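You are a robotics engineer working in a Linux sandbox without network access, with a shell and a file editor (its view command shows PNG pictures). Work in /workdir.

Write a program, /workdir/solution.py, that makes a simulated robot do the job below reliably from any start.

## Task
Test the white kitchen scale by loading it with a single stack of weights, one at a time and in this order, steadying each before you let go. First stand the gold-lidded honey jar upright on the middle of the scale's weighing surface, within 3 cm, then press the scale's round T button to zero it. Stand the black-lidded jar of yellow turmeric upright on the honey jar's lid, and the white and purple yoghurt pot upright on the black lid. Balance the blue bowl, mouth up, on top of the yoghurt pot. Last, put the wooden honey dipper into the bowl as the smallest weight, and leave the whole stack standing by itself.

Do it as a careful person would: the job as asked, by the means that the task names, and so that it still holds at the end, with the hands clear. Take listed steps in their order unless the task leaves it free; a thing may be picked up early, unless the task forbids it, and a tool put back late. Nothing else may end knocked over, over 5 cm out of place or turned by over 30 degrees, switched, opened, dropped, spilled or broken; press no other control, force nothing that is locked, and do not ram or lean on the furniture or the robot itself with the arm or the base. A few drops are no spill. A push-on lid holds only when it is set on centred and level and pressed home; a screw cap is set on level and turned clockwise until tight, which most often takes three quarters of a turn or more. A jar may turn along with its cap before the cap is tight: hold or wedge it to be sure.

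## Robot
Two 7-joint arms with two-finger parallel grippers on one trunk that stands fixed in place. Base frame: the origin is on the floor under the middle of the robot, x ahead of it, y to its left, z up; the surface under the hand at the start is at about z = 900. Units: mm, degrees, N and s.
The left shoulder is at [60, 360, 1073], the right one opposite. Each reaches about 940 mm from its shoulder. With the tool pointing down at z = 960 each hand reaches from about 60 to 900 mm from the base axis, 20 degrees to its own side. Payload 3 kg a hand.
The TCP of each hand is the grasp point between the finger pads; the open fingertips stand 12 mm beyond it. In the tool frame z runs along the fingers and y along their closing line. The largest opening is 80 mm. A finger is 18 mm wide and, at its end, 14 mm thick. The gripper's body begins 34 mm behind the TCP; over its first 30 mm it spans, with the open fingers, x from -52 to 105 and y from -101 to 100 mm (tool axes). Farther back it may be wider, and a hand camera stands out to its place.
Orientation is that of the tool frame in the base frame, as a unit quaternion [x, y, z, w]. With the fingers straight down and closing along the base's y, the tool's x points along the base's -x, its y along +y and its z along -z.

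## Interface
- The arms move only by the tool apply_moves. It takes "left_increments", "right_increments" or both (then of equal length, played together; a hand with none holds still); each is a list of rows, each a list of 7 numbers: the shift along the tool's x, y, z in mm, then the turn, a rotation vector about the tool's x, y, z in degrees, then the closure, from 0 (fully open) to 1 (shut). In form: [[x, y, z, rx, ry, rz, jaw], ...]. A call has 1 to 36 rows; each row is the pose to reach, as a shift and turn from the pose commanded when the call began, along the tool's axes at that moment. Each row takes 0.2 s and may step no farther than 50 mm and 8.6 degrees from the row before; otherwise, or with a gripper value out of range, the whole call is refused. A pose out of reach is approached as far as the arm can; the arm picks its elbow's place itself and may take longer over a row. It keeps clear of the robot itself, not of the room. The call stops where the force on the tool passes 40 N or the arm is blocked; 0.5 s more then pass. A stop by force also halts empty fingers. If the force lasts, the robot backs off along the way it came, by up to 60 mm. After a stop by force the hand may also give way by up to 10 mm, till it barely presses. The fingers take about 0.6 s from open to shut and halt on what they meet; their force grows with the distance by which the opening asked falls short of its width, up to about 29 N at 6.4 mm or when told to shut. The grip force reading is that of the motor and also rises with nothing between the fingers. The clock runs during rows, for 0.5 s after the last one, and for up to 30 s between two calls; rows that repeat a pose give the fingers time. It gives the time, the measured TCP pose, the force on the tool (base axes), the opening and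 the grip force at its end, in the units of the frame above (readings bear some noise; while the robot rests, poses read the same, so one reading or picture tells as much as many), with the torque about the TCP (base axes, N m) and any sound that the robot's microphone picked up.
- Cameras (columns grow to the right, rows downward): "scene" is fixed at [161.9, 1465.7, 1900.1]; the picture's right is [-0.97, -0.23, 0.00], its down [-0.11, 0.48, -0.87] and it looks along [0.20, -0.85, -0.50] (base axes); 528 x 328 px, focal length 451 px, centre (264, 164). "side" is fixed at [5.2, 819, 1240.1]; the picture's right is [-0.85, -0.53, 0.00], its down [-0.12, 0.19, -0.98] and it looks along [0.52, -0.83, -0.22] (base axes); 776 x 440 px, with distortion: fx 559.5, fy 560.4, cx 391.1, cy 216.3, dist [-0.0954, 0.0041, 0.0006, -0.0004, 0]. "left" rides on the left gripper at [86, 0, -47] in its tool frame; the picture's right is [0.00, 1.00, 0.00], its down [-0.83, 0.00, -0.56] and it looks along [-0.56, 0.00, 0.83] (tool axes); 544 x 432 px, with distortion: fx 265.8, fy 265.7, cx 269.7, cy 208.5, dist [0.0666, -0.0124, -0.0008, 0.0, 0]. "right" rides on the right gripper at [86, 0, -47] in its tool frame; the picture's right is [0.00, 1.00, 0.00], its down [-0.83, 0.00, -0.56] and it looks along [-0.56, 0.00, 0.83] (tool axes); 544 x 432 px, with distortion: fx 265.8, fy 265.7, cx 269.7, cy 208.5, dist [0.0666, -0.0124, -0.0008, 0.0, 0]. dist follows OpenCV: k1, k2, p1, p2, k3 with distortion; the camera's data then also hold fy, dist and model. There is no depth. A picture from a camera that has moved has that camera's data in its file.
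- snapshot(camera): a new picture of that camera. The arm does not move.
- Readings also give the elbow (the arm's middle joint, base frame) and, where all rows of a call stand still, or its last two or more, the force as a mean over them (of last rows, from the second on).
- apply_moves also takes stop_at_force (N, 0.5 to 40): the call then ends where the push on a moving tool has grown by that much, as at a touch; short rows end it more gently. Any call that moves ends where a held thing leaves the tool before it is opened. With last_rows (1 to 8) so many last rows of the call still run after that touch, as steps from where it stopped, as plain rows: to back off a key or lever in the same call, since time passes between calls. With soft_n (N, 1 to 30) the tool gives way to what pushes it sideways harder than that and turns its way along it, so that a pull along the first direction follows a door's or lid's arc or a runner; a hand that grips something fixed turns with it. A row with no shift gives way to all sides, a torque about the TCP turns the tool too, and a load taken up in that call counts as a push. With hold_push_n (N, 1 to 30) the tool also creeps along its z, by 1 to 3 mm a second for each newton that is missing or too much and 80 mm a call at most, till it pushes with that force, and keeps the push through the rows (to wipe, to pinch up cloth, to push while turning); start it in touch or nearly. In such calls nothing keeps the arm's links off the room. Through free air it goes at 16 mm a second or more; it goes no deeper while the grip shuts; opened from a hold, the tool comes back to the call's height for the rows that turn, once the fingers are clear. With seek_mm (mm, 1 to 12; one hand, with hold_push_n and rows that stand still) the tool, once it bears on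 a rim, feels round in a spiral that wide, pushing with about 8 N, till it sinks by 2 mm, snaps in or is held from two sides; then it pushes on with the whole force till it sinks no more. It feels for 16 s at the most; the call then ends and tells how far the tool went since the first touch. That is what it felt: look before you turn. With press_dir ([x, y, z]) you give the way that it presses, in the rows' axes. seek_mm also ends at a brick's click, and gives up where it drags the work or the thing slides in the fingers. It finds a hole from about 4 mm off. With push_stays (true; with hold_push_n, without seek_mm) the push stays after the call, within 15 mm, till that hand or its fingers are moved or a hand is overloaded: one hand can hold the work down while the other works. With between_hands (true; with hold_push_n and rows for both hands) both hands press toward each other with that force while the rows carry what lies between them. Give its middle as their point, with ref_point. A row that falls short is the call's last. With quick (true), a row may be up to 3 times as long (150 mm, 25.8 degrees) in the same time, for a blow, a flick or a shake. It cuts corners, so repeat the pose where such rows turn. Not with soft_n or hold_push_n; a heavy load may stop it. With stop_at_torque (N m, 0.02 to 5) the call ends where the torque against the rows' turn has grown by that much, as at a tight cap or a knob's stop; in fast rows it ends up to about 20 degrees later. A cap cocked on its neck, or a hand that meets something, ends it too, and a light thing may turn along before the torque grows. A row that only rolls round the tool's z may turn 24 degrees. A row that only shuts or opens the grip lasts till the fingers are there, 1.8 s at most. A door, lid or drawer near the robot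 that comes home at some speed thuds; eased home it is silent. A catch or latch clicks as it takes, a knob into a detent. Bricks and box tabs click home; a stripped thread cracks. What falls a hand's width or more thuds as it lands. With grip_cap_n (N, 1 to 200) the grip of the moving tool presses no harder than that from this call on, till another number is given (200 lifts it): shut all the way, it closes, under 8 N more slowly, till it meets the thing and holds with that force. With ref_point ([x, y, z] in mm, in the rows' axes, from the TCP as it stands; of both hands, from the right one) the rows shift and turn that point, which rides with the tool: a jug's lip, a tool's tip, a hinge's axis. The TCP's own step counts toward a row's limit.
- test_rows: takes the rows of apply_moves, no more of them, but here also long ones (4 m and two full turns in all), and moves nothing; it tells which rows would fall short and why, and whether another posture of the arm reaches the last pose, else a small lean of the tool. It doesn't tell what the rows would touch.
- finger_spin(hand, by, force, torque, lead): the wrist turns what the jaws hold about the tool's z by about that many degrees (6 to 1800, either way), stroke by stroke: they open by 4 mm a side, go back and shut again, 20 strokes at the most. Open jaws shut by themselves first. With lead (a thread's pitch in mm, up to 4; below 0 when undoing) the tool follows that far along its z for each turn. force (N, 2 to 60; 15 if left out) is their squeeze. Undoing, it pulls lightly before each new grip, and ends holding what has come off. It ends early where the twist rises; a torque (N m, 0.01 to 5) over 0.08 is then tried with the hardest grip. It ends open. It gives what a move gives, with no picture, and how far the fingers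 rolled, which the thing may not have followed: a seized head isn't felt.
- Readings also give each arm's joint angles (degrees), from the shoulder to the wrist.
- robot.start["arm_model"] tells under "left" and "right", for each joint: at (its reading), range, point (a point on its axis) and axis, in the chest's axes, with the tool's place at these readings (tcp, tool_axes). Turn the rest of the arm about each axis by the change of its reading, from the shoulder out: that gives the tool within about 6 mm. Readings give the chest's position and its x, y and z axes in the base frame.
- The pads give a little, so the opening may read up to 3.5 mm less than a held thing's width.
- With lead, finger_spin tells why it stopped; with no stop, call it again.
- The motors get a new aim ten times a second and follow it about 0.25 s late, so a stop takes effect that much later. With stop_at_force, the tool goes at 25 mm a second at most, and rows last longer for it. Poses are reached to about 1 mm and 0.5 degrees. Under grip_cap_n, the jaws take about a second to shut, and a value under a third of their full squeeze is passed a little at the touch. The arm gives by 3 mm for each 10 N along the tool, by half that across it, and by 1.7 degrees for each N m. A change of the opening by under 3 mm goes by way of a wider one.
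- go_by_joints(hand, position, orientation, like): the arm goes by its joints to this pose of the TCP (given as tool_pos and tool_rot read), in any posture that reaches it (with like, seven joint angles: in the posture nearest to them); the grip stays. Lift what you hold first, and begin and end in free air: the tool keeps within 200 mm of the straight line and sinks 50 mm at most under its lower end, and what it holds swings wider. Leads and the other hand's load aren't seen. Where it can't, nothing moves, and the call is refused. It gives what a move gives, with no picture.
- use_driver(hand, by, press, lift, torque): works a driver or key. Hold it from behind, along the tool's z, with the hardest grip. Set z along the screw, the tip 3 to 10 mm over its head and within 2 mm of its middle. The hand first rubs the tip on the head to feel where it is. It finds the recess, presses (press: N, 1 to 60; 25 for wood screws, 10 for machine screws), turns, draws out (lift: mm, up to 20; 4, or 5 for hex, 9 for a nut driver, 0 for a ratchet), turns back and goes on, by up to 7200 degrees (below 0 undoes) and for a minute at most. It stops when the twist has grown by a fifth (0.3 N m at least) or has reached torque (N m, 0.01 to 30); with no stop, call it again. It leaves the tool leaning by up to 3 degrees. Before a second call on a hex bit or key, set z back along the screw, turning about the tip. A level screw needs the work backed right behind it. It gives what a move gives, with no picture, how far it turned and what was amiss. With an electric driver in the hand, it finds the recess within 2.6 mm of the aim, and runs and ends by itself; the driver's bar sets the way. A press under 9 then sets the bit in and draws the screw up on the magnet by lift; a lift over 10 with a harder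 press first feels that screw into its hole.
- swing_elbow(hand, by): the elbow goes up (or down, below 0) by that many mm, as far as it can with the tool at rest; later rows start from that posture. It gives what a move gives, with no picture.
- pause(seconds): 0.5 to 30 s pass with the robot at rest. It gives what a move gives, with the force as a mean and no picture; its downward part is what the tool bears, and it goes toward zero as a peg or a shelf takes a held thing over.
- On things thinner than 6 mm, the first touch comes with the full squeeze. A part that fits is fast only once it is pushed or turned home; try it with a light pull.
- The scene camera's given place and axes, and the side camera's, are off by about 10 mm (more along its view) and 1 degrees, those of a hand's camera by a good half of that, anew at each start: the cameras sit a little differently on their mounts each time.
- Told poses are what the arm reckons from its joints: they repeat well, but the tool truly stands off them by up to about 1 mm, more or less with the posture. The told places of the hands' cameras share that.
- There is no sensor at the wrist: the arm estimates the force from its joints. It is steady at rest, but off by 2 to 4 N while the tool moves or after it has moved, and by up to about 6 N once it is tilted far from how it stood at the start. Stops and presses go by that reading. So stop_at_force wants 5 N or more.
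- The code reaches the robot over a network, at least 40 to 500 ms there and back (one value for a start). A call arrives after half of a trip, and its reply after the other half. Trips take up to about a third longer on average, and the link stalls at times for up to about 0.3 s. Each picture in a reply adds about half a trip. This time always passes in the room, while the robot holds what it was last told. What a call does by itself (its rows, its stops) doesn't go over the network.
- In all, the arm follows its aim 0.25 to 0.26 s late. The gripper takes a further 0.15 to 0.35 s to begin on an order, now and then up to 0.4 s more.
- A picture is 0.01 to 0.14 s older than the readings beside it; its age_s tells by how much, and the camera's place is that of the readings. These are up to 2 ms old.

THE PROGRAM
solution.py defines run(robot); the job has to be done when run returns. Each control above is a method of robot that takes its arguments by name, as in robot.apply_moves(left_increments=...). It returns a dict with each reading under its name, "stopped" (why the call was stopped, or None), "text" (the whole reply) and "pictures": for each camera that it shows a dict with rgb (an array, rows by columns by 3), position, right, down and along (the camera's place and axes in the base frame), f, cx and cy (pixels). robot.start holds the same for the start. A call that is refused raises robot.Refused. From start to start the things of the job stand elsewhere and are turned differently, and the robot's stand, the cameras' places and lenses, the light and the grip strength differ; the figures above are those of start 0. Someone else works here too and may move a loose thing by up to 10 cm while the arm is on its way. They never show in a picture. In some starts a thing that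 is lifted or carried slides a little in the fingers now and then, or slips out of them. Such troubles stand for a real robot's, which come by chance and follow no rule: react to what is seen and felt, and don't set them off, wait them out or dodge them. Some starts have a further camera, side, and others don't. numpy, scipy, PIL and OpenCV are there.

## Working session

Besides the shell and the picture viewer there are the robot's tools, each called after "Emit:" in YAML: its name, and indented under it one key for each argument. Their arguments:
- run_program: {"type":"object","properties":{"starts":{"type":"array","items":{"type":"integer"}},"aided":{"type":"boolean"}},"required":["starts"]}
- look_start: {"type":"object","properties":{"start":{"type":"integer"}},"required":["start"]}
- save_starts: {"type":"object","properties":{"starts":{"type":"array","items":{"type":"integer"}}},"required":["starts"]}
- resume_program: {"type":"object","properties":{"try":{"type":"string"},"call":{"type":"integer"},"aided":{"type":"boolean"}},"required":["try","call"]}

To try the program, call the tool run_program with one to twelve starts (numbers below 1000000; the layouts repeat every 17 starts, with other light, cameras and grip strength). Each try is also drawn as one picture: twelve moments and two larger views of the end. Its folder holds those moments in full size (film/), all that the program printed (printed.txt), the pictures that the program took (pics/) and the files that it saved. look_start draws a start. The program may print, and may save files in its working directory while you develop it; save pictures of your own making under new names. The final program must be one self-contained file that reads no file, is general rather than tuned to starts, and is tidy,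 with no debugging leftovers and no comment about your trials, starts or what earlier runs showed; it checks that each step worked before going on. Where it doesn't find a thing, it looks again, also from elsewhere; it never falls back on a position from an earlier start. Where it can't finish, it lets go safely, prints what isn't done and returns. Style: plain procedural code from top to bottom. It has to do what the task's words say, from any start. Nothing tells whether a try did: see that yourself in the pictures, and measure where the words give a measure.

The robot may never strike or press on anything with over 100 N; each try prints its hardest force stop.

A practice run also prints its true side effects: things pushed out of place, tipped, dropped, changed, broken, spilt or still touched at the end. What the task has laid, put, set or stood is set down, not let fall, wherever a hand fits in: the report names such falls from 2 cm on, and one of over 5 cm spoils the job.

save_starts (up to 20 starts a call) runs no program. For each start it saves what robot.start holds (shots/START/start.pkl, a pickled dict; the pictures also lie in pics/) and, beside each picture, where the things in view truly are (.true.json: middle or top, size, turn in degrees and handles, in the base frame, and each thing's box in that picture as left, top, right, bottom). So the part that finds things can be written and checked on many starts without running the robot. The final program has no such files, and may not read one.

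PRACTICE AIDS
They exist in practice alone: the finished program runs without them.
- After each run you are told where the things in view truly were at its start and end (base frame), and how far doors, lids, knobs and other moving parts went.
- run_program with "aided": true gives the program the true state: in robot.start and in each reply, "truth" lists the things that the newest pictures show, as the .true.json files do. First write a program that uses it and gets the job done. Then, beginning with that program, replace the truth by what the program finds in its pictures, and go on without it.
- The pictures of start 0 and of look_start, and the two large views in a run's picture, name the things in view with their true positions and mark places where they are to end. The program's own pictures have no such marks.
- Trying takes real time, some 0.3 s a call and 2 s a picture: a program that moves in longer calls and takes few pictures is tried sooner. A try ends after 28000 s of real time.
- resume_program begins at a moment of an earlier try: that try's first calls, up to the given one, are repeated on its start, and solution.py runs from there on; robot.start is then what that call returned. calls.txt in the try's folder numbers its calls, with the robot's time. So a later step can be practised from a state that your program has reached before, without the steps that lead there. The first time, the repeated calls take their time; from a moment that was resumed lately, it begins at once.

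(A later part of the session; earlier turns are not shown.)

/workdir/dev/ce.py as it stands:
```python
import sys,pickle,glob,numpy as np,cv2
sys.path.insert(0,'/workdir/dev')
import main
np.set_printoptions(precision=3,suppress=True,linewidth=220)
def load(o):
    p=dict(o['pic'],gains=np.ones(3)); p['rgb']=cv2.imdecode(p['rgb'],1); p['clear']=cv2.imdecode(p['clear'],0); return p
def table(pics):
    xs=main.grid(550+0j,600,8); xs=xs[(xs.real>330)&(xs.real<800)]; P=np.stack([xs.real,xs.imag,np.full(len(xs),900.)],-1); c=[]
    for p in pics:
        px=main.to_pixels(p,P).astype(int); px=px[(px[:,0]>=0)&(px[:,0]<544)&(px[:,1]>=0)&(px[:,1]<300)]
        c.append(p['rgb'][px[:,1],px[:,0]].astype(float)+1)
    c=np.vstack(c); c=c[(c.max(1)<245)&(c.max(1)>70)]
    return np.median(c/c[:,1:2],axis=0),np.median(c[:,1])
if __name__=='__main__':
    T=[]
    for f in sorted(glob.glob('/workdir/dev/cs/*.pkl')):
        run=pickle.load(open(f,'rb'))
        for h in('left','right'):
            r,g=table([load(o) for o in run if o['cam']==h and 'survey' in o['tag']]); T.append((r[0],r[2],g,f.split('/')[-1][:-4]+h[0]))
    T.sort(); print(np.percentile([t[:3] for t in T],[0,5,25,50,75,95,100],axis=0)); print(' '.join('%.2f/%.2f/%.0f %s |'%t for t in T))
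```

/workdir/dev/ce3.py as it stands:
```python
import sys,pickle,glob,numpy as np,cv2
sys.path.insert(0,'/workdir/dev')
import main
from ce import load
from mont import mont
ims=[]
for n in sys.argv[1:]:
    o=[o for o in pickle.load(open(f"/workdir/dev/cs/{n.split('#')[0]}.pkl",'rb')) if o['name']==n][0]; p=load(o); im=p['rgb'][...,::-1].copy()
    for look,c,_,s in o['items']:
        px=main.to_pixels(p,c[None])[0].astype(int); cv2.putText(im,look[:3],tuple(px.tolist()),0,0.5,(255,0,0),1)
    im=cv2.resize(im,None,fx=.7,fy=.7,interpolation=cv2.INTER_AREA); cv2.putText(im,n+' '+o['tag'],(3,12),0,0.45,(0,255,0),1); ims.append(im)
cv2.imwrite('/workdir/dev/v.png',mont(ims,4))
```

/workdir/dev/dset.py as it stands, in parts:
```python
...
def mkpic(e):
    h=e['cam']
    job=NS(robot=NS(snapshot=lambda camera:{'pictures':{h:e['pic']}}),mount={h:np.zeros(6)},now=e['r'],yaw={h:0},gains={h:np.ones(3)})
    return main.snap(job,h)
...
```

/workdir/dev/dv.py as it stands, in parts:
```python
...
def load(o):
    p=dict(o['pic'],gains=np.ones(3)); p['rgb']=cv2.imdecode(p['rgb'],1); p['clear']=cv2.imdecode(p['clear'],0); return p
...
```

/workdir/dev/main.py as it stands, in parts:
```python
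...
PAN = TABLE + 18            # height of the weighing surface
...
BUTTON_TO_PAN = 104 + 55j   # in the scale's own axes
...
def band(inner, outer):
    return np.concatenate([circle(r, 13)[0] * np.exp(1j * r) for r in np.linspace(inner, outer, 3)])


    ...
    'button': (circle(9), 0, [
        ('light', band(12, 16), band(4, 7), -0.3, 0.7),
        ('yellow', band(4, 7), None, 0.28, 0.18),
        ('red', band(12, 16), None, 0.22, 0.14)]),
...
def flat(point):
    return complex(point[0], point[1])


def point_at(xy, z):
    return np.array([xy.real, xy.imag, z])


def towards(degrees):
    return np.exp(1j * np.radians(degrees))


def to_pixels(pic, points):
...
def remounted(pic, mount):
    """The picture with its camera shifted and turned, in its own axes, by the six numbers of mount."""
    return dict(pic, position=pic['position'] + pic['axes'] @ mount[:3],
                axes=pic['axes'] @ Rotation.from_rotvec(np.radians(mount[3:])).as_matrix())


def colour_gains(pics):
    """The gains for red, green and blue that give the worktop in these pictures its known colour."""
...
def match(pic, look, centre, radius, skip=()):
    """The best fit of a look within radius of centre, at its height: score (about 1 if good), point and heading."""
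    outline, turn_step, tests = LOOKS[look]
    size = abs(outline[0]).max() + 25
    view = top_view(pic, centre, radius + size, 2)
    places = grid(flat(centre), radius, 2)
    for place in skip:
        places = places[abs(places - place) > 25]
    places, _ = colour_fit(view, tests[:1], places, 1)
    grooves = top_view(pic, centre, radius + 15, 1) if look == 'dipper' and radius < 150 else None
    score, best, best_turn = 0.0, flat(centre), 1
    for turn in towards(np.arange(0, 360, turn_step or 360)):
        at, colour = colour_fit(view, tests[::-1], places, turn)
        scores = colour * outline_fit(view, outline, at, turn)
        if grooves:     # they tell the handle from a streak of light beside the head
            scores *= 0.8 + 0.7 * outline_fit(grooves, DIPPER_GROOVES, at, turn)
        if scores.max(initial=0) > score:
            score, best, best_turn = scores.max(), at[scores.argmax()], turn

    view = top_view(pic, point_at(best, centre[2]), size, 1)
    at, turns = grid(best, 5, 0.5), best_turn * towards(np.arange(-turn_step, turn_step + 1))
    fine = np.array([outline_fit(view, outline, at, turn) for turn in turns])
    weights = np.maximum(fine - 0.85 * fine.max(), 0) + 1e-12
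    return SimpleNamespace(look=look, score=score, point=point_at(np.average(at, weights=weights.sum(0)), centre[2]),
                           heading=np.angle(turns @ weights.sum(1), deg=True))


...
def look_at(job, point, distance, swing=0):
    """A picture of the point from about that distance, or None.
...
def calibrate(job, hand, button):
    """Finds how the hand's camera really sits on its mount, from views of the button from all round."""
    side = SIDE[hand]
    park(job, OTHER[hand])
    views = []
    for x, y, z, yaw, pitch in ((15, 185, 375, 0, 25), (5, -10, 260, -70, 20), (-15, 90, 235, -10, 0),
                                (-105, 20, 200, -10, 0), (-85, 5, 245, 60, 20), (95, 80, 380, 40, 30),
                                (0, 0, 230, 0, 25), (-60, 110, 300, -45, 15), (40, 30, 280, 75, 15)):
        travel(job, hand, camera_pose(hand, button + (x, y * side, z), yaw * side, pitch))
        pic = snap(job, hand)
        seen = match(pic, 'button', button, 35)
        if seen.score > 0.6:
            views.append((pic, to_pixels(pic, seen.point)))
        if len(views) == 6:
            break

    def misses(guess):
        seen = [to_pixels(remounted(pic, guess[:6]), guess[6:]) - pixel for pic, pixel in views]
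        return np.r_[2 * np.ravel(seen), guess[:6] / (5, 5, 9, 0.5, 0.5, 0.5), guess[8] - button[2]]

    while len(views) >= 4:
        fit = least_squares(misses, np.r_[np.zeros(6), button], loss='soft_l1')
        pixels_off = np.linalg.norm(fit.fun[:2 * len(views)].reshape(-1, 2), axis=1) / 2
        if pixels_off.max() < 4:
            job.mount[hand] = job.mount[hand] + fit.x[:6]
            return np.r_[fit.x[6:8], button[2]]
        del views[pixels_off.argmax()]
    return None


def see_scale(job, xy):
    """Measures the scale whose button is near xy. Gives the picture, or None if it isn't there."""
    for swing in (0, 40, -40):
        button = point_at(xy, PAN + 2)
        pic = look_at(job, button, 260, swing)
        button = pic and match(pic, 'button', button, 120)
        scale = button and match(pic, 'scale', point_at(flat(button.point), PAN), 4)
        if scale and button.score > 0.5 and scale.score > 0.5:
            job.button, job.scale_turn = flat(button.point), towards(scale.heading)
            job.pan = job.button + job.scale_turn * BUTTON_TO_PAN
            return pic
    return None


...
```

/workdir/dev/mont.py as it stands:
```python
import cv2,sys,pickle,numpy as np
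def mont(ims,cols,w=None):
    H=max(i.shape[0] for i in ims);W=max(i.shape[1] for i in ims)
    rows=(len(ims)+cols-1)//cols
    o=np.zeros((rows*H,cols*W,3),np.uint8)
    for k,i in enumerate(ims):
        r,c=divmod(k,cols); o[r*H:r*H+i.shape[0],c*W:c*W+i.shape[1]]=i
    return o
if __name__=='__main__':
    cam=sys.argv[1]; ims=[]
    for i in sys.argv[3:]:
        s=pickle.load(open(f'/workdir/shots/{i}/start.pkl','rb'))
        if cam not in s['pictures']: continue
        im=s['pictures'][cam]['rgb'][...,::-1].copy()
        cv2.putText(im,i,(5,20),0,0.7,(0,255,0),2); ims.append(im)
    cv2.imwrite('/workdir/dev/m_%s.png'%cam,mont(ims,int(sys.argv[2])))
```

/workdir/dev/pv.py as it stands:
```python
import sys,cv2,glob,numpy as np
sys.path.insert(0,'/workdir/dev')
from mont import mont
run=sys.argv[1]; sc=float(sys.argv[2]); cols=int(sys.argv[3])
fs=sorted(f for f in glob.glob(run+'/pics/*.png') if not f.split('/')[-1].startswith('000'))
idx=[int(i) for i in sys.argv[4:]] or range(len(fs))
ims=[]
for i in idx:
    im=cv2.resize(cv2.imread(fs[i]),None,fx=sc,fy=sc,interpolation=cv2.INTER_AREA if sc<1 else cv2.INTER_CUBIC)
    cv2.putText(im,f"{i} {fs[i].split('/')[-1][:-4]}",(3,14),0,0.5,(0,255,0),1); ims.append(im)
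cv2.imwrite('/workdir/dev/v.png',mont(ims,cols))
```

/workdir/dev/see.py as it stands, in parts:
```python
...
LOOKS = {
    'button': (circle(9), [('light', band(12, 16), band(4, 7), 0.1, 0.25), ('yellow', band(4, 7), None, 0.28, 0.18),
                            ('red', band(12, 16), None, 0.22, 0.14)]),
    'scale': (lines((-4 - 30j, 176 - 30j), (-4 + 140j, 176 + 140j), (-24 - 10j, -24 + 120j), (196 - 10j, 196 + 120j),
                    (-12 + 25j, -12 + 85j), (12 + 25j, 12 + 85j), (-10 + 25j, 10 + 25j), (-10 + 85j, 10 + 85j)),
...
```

```bash
cd /workdir; sed -i "s/; print('worst px'.*$//" dev/ce5.py; cat > dev/ce6.py <<'E'
import sys,pickle,glob,numpy as np
sys.path.insert(0,'/workdir/dev')
import main
from dset import mkpic
from scipy.optimize import least_squares
np.set_printoptions(precision=2,suppress=True,linewidth=220)
RES=[];SC=[];done=set()
for f in sorted(glob.glob('/workdir/runs/*/log.pkl'))[::-1]:
    st=f.split('start')[1].split('/')[0]
    if st in done: continue
    L=pickle.load(open(f,'rb'))
    if not L or not isinstance(L[0],dict) or 'survey/' not in L[0].get('tag',''): continue
    done.add(st)
    b=[t['centre'] for e in L for t in e['truth'] or [] if t['name']=='kitchen scale tare button']
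    if not b: continue
    button=np.array([*b[0][:2],920.])
    for h in('left','right'):
        g=main.colour_gains([mkpic(e) for e in L[:4] if e['cam']==h])
        P=[dict(mkpic(e),gains=g) for e in L if e['cam']==h and 'calibrate' in e['tag']][:6]
        M=[main.match(p,'button',button,35) for p in P]; SC+=[(m.score,st) for m in M]
        V=[(p,main.to_pixels(p,m.point)) for p,m in zip(P,M) if m.score>0.6]
        def misses(guess):
            seen=[main.to_pixels(main.remounted(pic,guess[:6]),guess[6:])-pixel for pic,pixel in V]
            return np.r_[2*np.ravel(seen),guess[:6]/(5,5,9,.5,.5,.5),guess[8]-920]
        fit=least_squares(misses,np.r_[np.zeros(6),button],loss='soft_l1'); RES.append((np.linalg.norm(fit.fun[:-7].reshape(-1,2),axis=1).max()/2,np.linalg.norm(fit.x[6:8]-button[:2]),len(V)))
print(len(RES),np.percentile(RES,[0,50,90,100],axis=0)); print(sorted(SC)[:8])
E
(python3 dev/ce6.py > /tmp/ce6.txt 2>&1 &) ; python3 dev/ce5.py; cat /tmp/ce6.txt
```

```text
[[1.19 1.   0.81]
 [1.21 1.   0.84]
 [1.26 1.   0.86]]
('calib', 'button') 256 med 0.96 0.67 120#12 0.72 321#11 0.75 141#11 0.79 120#8 0.80 120#11 0.81 120#10
('hover', 'bowl') 20 med 0.75 0.61 142#43 0.61 156#41 0.66 13#31 0.67 154#51 0.71 157#39 0.71 152#44
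('hover', 'dipper') 52 med 1.02 0.69 309#42 0.72 318#39 0.76 146#46 0.79 149#50 0.82 318#37 0.85 100#39
('hover', 'honey jar') 35 med 0.89 0.65 309#20 0.79 143#25 0.82 147#25 0.83 120#21 0.83 142#25 0.83 145#26
('hover', 'turmeric jar') 34 med 0.93 0.73 322#25 0.75 140#35 0.76 145#33 0.77 141#30 0.77 7#25 0.79 152#36
('hover', 'yoghurt pot') 35 med 0.95 0.54 123#28 0.66 154#48 0.74 154#38 0.90 140#40 0.91 319#28 0.92 318#28
('measure', 'bowl') 100 med 0.90 -0.68 145#47 0.64 118#41 0.64 145#42 0.70 319#30 0.71 143#40 0.72 143#45
('measure', 'dipper') 31 med 1.02 0.75 157#41 0.77 154#53 0.79 120#36 0.81 142#45 0.82 309#41 0.83 146#45
('measure', 'honey jar') 98 med 0.96 0.77 309#21 0.86 309#19 0.86 309#28 0.86 309#29 0.87 318#19 0.87 152#26
('measure', 'turmeric jar') 95 med 0.98 0.68 120#25 0.78 309#32 0.91 149#40 0.93 154#20 0.93 120#27 0.94 152#35
('measure', 'yoghurt pot') 89 med 0.97 0.87 308#29 0.88 316#29 0.90 155#38 0.91 154#49 0.91 146#41 0.92 319#29
('scale', 'button') 158 med 0.97 0.84 120#23 0.84 120#24 0.87 120#6 0.89 120#19 0.93 309#18 0.93 309#22
('survey', 'bowl') 63 med 0.91 0.69 143#2 0.70 7#2 0.76 2#1 0.78 146#2 0.81 316#2 0.82 155#2
('survey', 'button') 121 med 0.87 -0.39 120#2 0.56 120#0 0.63 130#1 0.66 148#3 0.67 130#0 0.67 1#0
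('survey', 'dipper') 17 med 0.81 0.67 316#3 0.68 317#3 0.71 155#3 0.71 308#3 0.72 320#3 0.74 150#3
('survey', 'honey jar') 63 med 0.91 0.84 318#2 0.86 113#1 0.86 148#2 0.86 130#1 0.87 11#1 0.87 116#1
('survey', 'turmeric jar') 60 med 0.97 0.81 149#0 0.82 322#1 0.85 152#1 0.88 118#1 0.89 143#1 0.90 7#1
('survey', 'yoghurt pot') 60 med 0.97 0.89 319#1 0.91 13#1 0.92 149#1 0.93 116#0 0.94 118#1 0.95 12#0
70 [[0.1  0.07 5.  ]
 [0.24 0.95 6.  ]
 [0.4  1.26 6.  ]
 [0.57 1.54 6.  ]]
[(np.float64(0.5750718719399813), '120'), (np.float64(0.658948039713728), '120'), (np.float64(0.668708729408827), '120'), (np.float64(0.7250018706718723), '321'), (np.float64(0.7275641691144183), '321'), (np.float64(0.7281054172193102), '100'), (np.float64(0.7514607763657293), '309'), (np.float64(0.7550397789366671), '141')]
```

```bash
cd /workdir; sed -i 's/if pixels_off.max() < 4:/if pixels_off.max() < 2.5:/' dev/main.py; python3 - <<'E'
s=open('/workdir/dev/main.py').read()
a="""        seen = match(pic, 'button', button, 35)
        if seen.score > 0.6:"""
assert a in s
open('/workdir/dev/main.py','w').write(s.replace(a,a.replace('0.6','0.5')))
E
python3 dev/ce3.py 145#47 118#41 145#42 319#30 143#40 120#25 120#2 120#12; grep -h -A1 -E 'snap #(47|42) ' runs/*start145/out.txt | tail -4;  grep -h -A1 -E 'snap #(41) ' runs/*start118/out.txt | tail -2
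```

```text
      bowl 0.96 [ 538.5    5.1 1242. ]  err [1.5 0.1]
--
[291] snap #47 right count_stack/measure/look_at/snap at [ 522.7   -4.6 1367.7]
      bowl 0.96 [ 538.1    5.2 1242. ]  err [1.1 0.2]
[196] snap #41 right count_stack/measure/look_at/snap at [ 521.7   43.7 1368.1]
      bowl 0.95 [ 536.8   52.4 1242. ]  err [0.8 0.4]
```

View /workdir/dev/v.png

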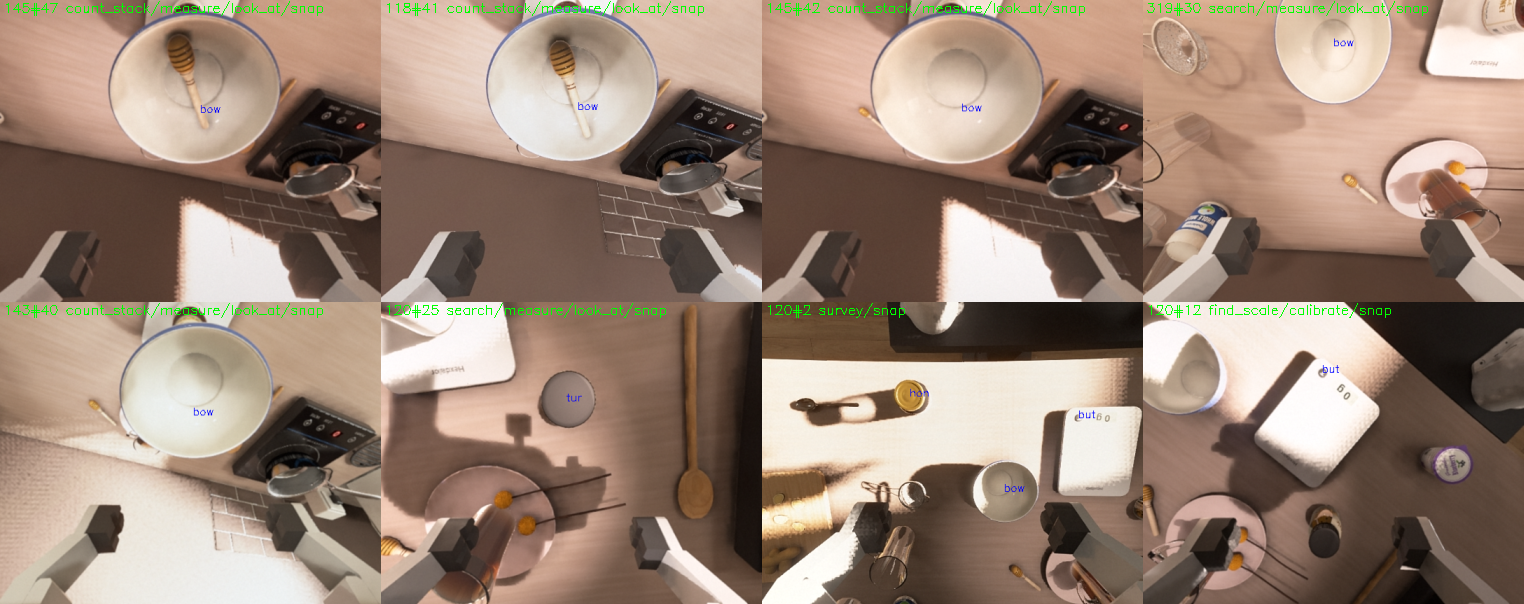

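```bash
cd /workdir; python3 - <<'E'
s=open('dev/main.py').read()
def rep(a,b):
    global s
    assert s.count(a)==1,(a,s.count(a)); s=s.replace(a,b)
rep("""        ('light', band(12, 16), band(4, 7), -0.3, 0.7),
""","""        ('light', band(12, 16), band(4, 7), 0.1, 0.25),
        ('light', band(12, 16), band(4, 7), -1.3, 0.75),
""")
rep("""        button = point_at(xy, PAN + 2)
        pic = look_at(job, button, 260, swing)
        button = pic and match(pic, 'button', button, 120)
        scale = button and match(pic, 'scale', point_at(flat(button.point), PAN), 4)
        if scale and button.score > 0.5 and scale.score > 0.5:
            job.button, job.scale_turn = flat(button.point), towards(scale.heading)
            job.pan = job.button + job.scale_turn * BUTTON_TO_PAN
            return pic
    return None
""","""        pic = look_at(job, point_at(xy, PAN + 2), 260, swing)
        spots = []
        for _ in range(4 if pic else 0):        # a digit on the display may pass for the button
            button = match(pic, 'button', point_at(xy, PAN + 2), 120, spots)
            spots.append(flat(button.point))
            scale = match(pic, 'scale', point_at(spots[-1], PAN), 4)
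            if button.score > 0.45 and scale.score > 0.5:
                job.button, job.scale_turn = spots[-1], towards(scale.heading)
                job.pan = job.button + job.scale_turn * BUTTON_TO_PAN
                return pic
    return None
""")
open('dev/main.py','w').write(s)
E
python3 dev/ce6.py; grep -h ' scale 0' runs/03[35]*/out.txt runs/02[5-7]*/out.txt | awk '{print $2}' | sort | uniq -c | tr '\n' ' '; grep -n 'scale 0' runs/035_start120/out.txt; sed -n '/stack_on\/take\/still/,/honey jar stands/p' runs/035_start321/out.txt | head -50 | cut -c1-180; python3 dev/pv.py runs/035_start120 1 3 6 19 23 24 38 39
```

```text
70 [[0.1  0.07 6.  ]
 [0.24 0.95 6.  ]
 [0.4  1.26 6.  ]
 [0.57 1.54 6.  ]]
[(np.float64(0.6817949843455251), '120'), (np.float64(0.7796737843948371), '120'), (np.float64(0.7798209501814198), '100'), (np.float64(0.7921085755542445), '120'), (np.float64(0.8160864209743997), '120'), (np.float64(0.8175997093289662), '321'), (np.float64(0.8185377836178037), '309'), (np.float64(0.8227403083830916), '321')]
      2 0.02       9 0.03       5 0.04      10 0.05       3 0.06       2 0.07       1 0.10       3 0.11       1 0.31       1 0.32       1 0.49       1 0.50       1 0.65       1 0.67       1 0.68       2 0.71       1 0.75       1 0.79       2 0.81       4 0.84       1 0.85       9 0.86      19 0.87      29 0.88       2 0.91       5 0.92      13 0.93      26 0.94 11:      scale 0.88 [374.4  -1.  918. ] -0 
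38:      scale 0.92 [384.   -4.9 918. ] -0 
51:      scale 0.85 [384.2  -4.9 918. ] -0 
57:      scale 0.84 [384.   -4.7 918. ] -0 
[52] snap #20 right stack_on/take/still_there/snap at [ 503.7 -195.9 1038.7]
      honey jar 0.86 [ 504.6 -196.2  999. ]  err [-0.4 -1.2]
[54] add_to_stack/stack_on/take/grip right [ 503.8 -195.3  988.9] w 58.1 F [0.2, 0.5, 0.9]  
[55] set_down/travel/<genexpr>/glide right [ 503.7 -195.  1108.7] w 0.0 F [0.0, 0.9, 1.2]  thud
[56] set_down/travel/<genexpr>/glide right [ 503.7 -194.9 1109.1] w 0.0 F [0.0, 0.5, 1.1] stopped in row 1 (right hand): the held thing left the tool; the commanded pose is now the
the honey jar slipped out of the fingers
[57] stack_on/give_up_load/let_go/grip right [ 503.6 -195.  1109.1] w 80.2 F [-0.4, 0.4, 0.3]  
[61] snap #21 right count_stack/measure/look_at/snap at [ 621.9   60.3 1142.2]
      honey jar 0.00 [ 590.3   45.  1017. ]  err [116.3 368. ] tilt 90
[64] snap #22 right count_stack/measure/look_at/snap at [ 623.2   35.  1141. ]
      honey jar 0.00 [ 584.4   51.4 1017. ]  err [110.4 374.4] tilt 90
[67] snap #23 right search/measure/look_at/snap at [ 568.6 -184.2 1114.9]
      honey jar 0.00 [ 504.1 -196.5  999. ]  err [ 30.1 126.5] tilt 90
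      lying honey jar 0.00 [ 505.7 -195.2  935. ] -1 err [ 31.7 127.8] tilt 90
[70] snap #24 right search/measure/look_at/snap at [ 535.4 -213.  1124.1]
      honey jar 0.00 [ 499.5 -196.9  999. ]  err [ 25.5 126.1] tilt 90
      lying honey jar 0.00 [ 501.2 -194.4  935. ] -1 err [ 27.2 128.6] tilt 90
[73] snap #25 right locate/search/look_at/snap at [ 567.4 -183.2 1156.4]
      honey jar 0.00 [ 505.5 -198.4  999. ]  err [ 31.5 124.6] tilt 90
      lying honey jar 0.76 [ 470.4 -333.4  935. ] -102 err [ -3.6 -10.4] tilt 90
[76] snap #26 right search/measure/look_at/snap at [ 534.4 -331.6 1115.8]
      honey jar 0.00 [ 475.4 -333.4  999. ]  err [  1.4 -10.4] tilt 90
      lying honey jar 0.87 [ 473.1 -321.5  935. ] -102 err [-0.9  1.5] tilt 90
the honey jar lies on its side; standing it up
[81] add_to_stack/stand_up/take/grip right [ 473.9 -321.6  934.9] w 58.5 F [1.0, -1.1, 2.6]  
[89] add_to_stack/stand_up/touch_down/glide right [ 482.9 -280.6  992.1] w 58.1 F [-0.8, 0.8, -4.3] touch 
[90] add_to_stack/stand_up/let_go/grip right [ 482.1 -280.5  992.1] w 80.2 F [-0.5, 0.1, 0.5]  
[96] snap #27 right search/measure/look_at/snap at [ 545.8 -273.3 1115. ]
      honey jar 0.98 [ 482.3 -283.8  999. ]  err [-1.7 -0.8]
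      lying honey jar 0.28 [ 485.5 -309.9  935. ] 104 err [  1.5 -26.9]
[100] snap #28 right stack_on/take/still_there/snap at [ 482.5 -283.5 1038.3]
      honey jar 0.88 [ 483.  -283.7  999. ]  err [-1.  -0.7]
[102] add_to_stack/stack_on/take/grip right [ 482.3 -283.5  989.4] w 58.1 F [0.9, 0.2, 1.3]  
[106] stack_on/set_down/touch_down/glide right [ 587.4   48.6 1007.9] w 57.8 F [-1.1, 1.0, -2.8] touch 
[109] add_to_stack/stack_on/let_go/grip right [ 587.4   49.  1007.9] w 79.8 F [0.1, 0.2, 0.7]  
[114] snap #29 right count_stack/measure/look_at/snap at [ 622.8   60.  1141.9]
      honey jar 0.90 [ 586.2   49.3 1017. ]  err [-1.8 -0.7]
[117] snap #30 right add_to_stack/see_scale/look_at/snap at [ 544.6   15.5 1105.5]
      button 0.98 [483.9  -5.9 920. ]  err [-0.1 -0.9]
      scale 0.88 [483.2  -5.5 918. ] -0 
the honey jar stands 2.4 mm off centre
[135] snap #33 left stack_on/take/still_there/snap at [ 613.9  210.6 1029.5]
      turmeric jar 0.93 [614.1 209.6 989.5]  err [0.1 0.6]
[137] add_to_stack/stack_on/take/grip left [614.4 209.6 979.9] w 53.2 F [-0.4, -0.6, 0.9]  
[141] stack_on/set_down/touch_down/glide left [ 586.    49.8 1097.5] w 53.2 F [-0.3, 0.0, 1.1] touch 
[144] add_to_stack/stack_on/let_go/grip left [ 585.9   49.8 1097.5] w 80.2 F [-0.5, -0.3, 0.7]  
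[148] snap #34 left count_stack/measure/look_at/snap at [ 622.    39.6 1230.8]
      turmeric jar 0.99 [ 585.4   49.6 1106.5]  err [-0.6  0.6]
the turmeric jar stands 0.8 mm off centre
[151] snap #35 left search/measure/look_at/snap at [ 483.   312.5 1083.1]
```

View /workdir/dev/v.png

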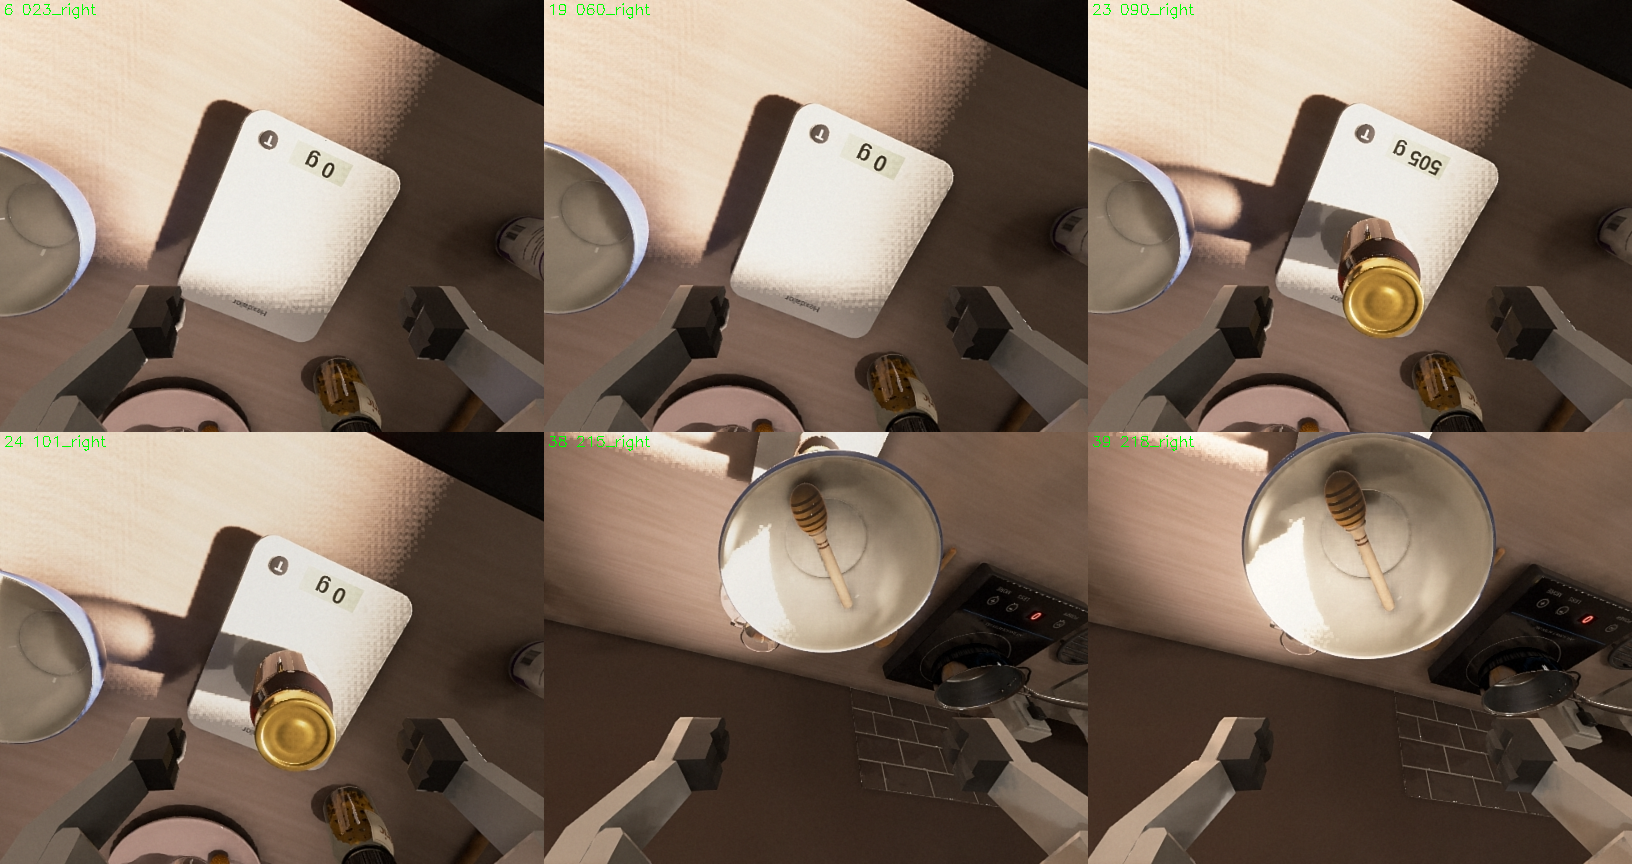

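```bash
cd /workdir; grep -E ' scale 0.[3-7]' runs/03[35]*/out.txt runs/02[5-7]*/out.txt | cut -c1-90; cat > dev/db.py <<'E'
import sys,pickle,glob,numpy as np
sys.path.insert(0,'/workdir/dev')
import main
from dset import mkpic
R=[];E=[]
for f in sorted(glob.glob('/workdir/runs/0[23]*/log.pkl'))[::-1]:
    L=pickle.load(open(f,'rb'))
    for i,e in enumerate(L):
        if 'dipper_in_bowl' in e.get('tag','') or 'count_stack' in e.get('tag',''):
            b=[t for t in e['truth'] or [] if t['name']=='cereal bowl' and t['centre'][2]>1200]
            if not b: continue
            c=np.array([*b[0]['centre'][:2],1206.]); p=mkpic(e)
            inside=any(t['name']=='honey dipper' and t['centre'][2]>1190 for t in e['truth'])
            (R if inside else E).append((round(float(main.match(p,'dipper in bowl',c,60).score),2),f.split('/')[-2][9:]))
print(sorted(R)[:8],np.median([r[0] for r in R]),sorted(E)[-3:])
E
python3 dev/db.py; sed -i "s/if look == 'dipper' and radius < 150 else None/if look.startswith('dipper') and radius < 150 else None/" dev/main.py; python3 dev/db.py
```

```text
runs/033_start309/out.txt:      scale 0.71 [437.1 -51.2 918. ] 1 
runs/035_start309/out.txt:      scale 0.71 [436.7 -51.5 918. ] 1 
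runs/035_start315/out.txt:      scale 0.50 [942.5 486.1 918. ] 124 
runs/035_start315/out.txt:      scale 0.32 [856.6 485.5 918. ] 72 
runs/035_start315/out.txt:      scale 0.31 [851.9 394.5 918. ] 86 
runs/035_start315/out.txt:      scale 0.49 [441.5 -69.5 918. ] -4 
runs/035_start316/out.txt:      scale 0.75 [382.  -2. 918.] 0 
runs/035_start318/out.txt:      scale 0.68 [435.4  -7.8 918. ] 1 
runs/025_start145/out.txt:      scale 0.65 [431.6 -50.9 918. ] -0 
runs/026_start147/out.txt:      scale 0.67 [388.5  -8.7 918. ] 1 
runs/026_start148/out.txt:      scale 0.79 [443.4  -6.2 918. ] -0 
[(0.56, '120'), (0.56, '146'), (0.57, '120'), (0.6, '123'), (0.6, '142'), (0.6, '316'), (0.61, '140'), (0.61, '142')] 0.7 [(0.0, '321'), (0.0, '322'), (0.0, '7')]
[(0.65, '120'), (0.66, '120'), (0.67, '146'), (0.67, '309'), (0.68, '309'), (0.72, '140'), (0.72, '142'), (0.74, '142')] 0.885 [(0.0, '321'), (0.0, '322'), (0.0, '7')]
```

```bash
cd /workdir; python3 - <<'E'
s=open('dev/main.py').read()
def rep(a,b):
    global s
    assert s.count(a)==1,(a,s.count(a)); s=s.replace(a,b)
rep("""    for swing in (0, 40, -40):
        pic = look_at(job, point_at(xy, PAN + 2), 260, swing)
""","""    for distance, swing in ((260, 0), (310, 40), (360, -40)):
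        pic = look_at(job, point_at(xy, PAN + 2), distance, swing)
""")
open('dev/main.py','w').write(s)
E
awk 'length>120{print FILENAME": "FNR}' dev/main.py; python3 -c "import ast;ast.parse(open('dev/main.py').read())"; cp dev/main.py solution.py; cp dev/main.py dev/main_v3.py
```

```text
(no output)
```

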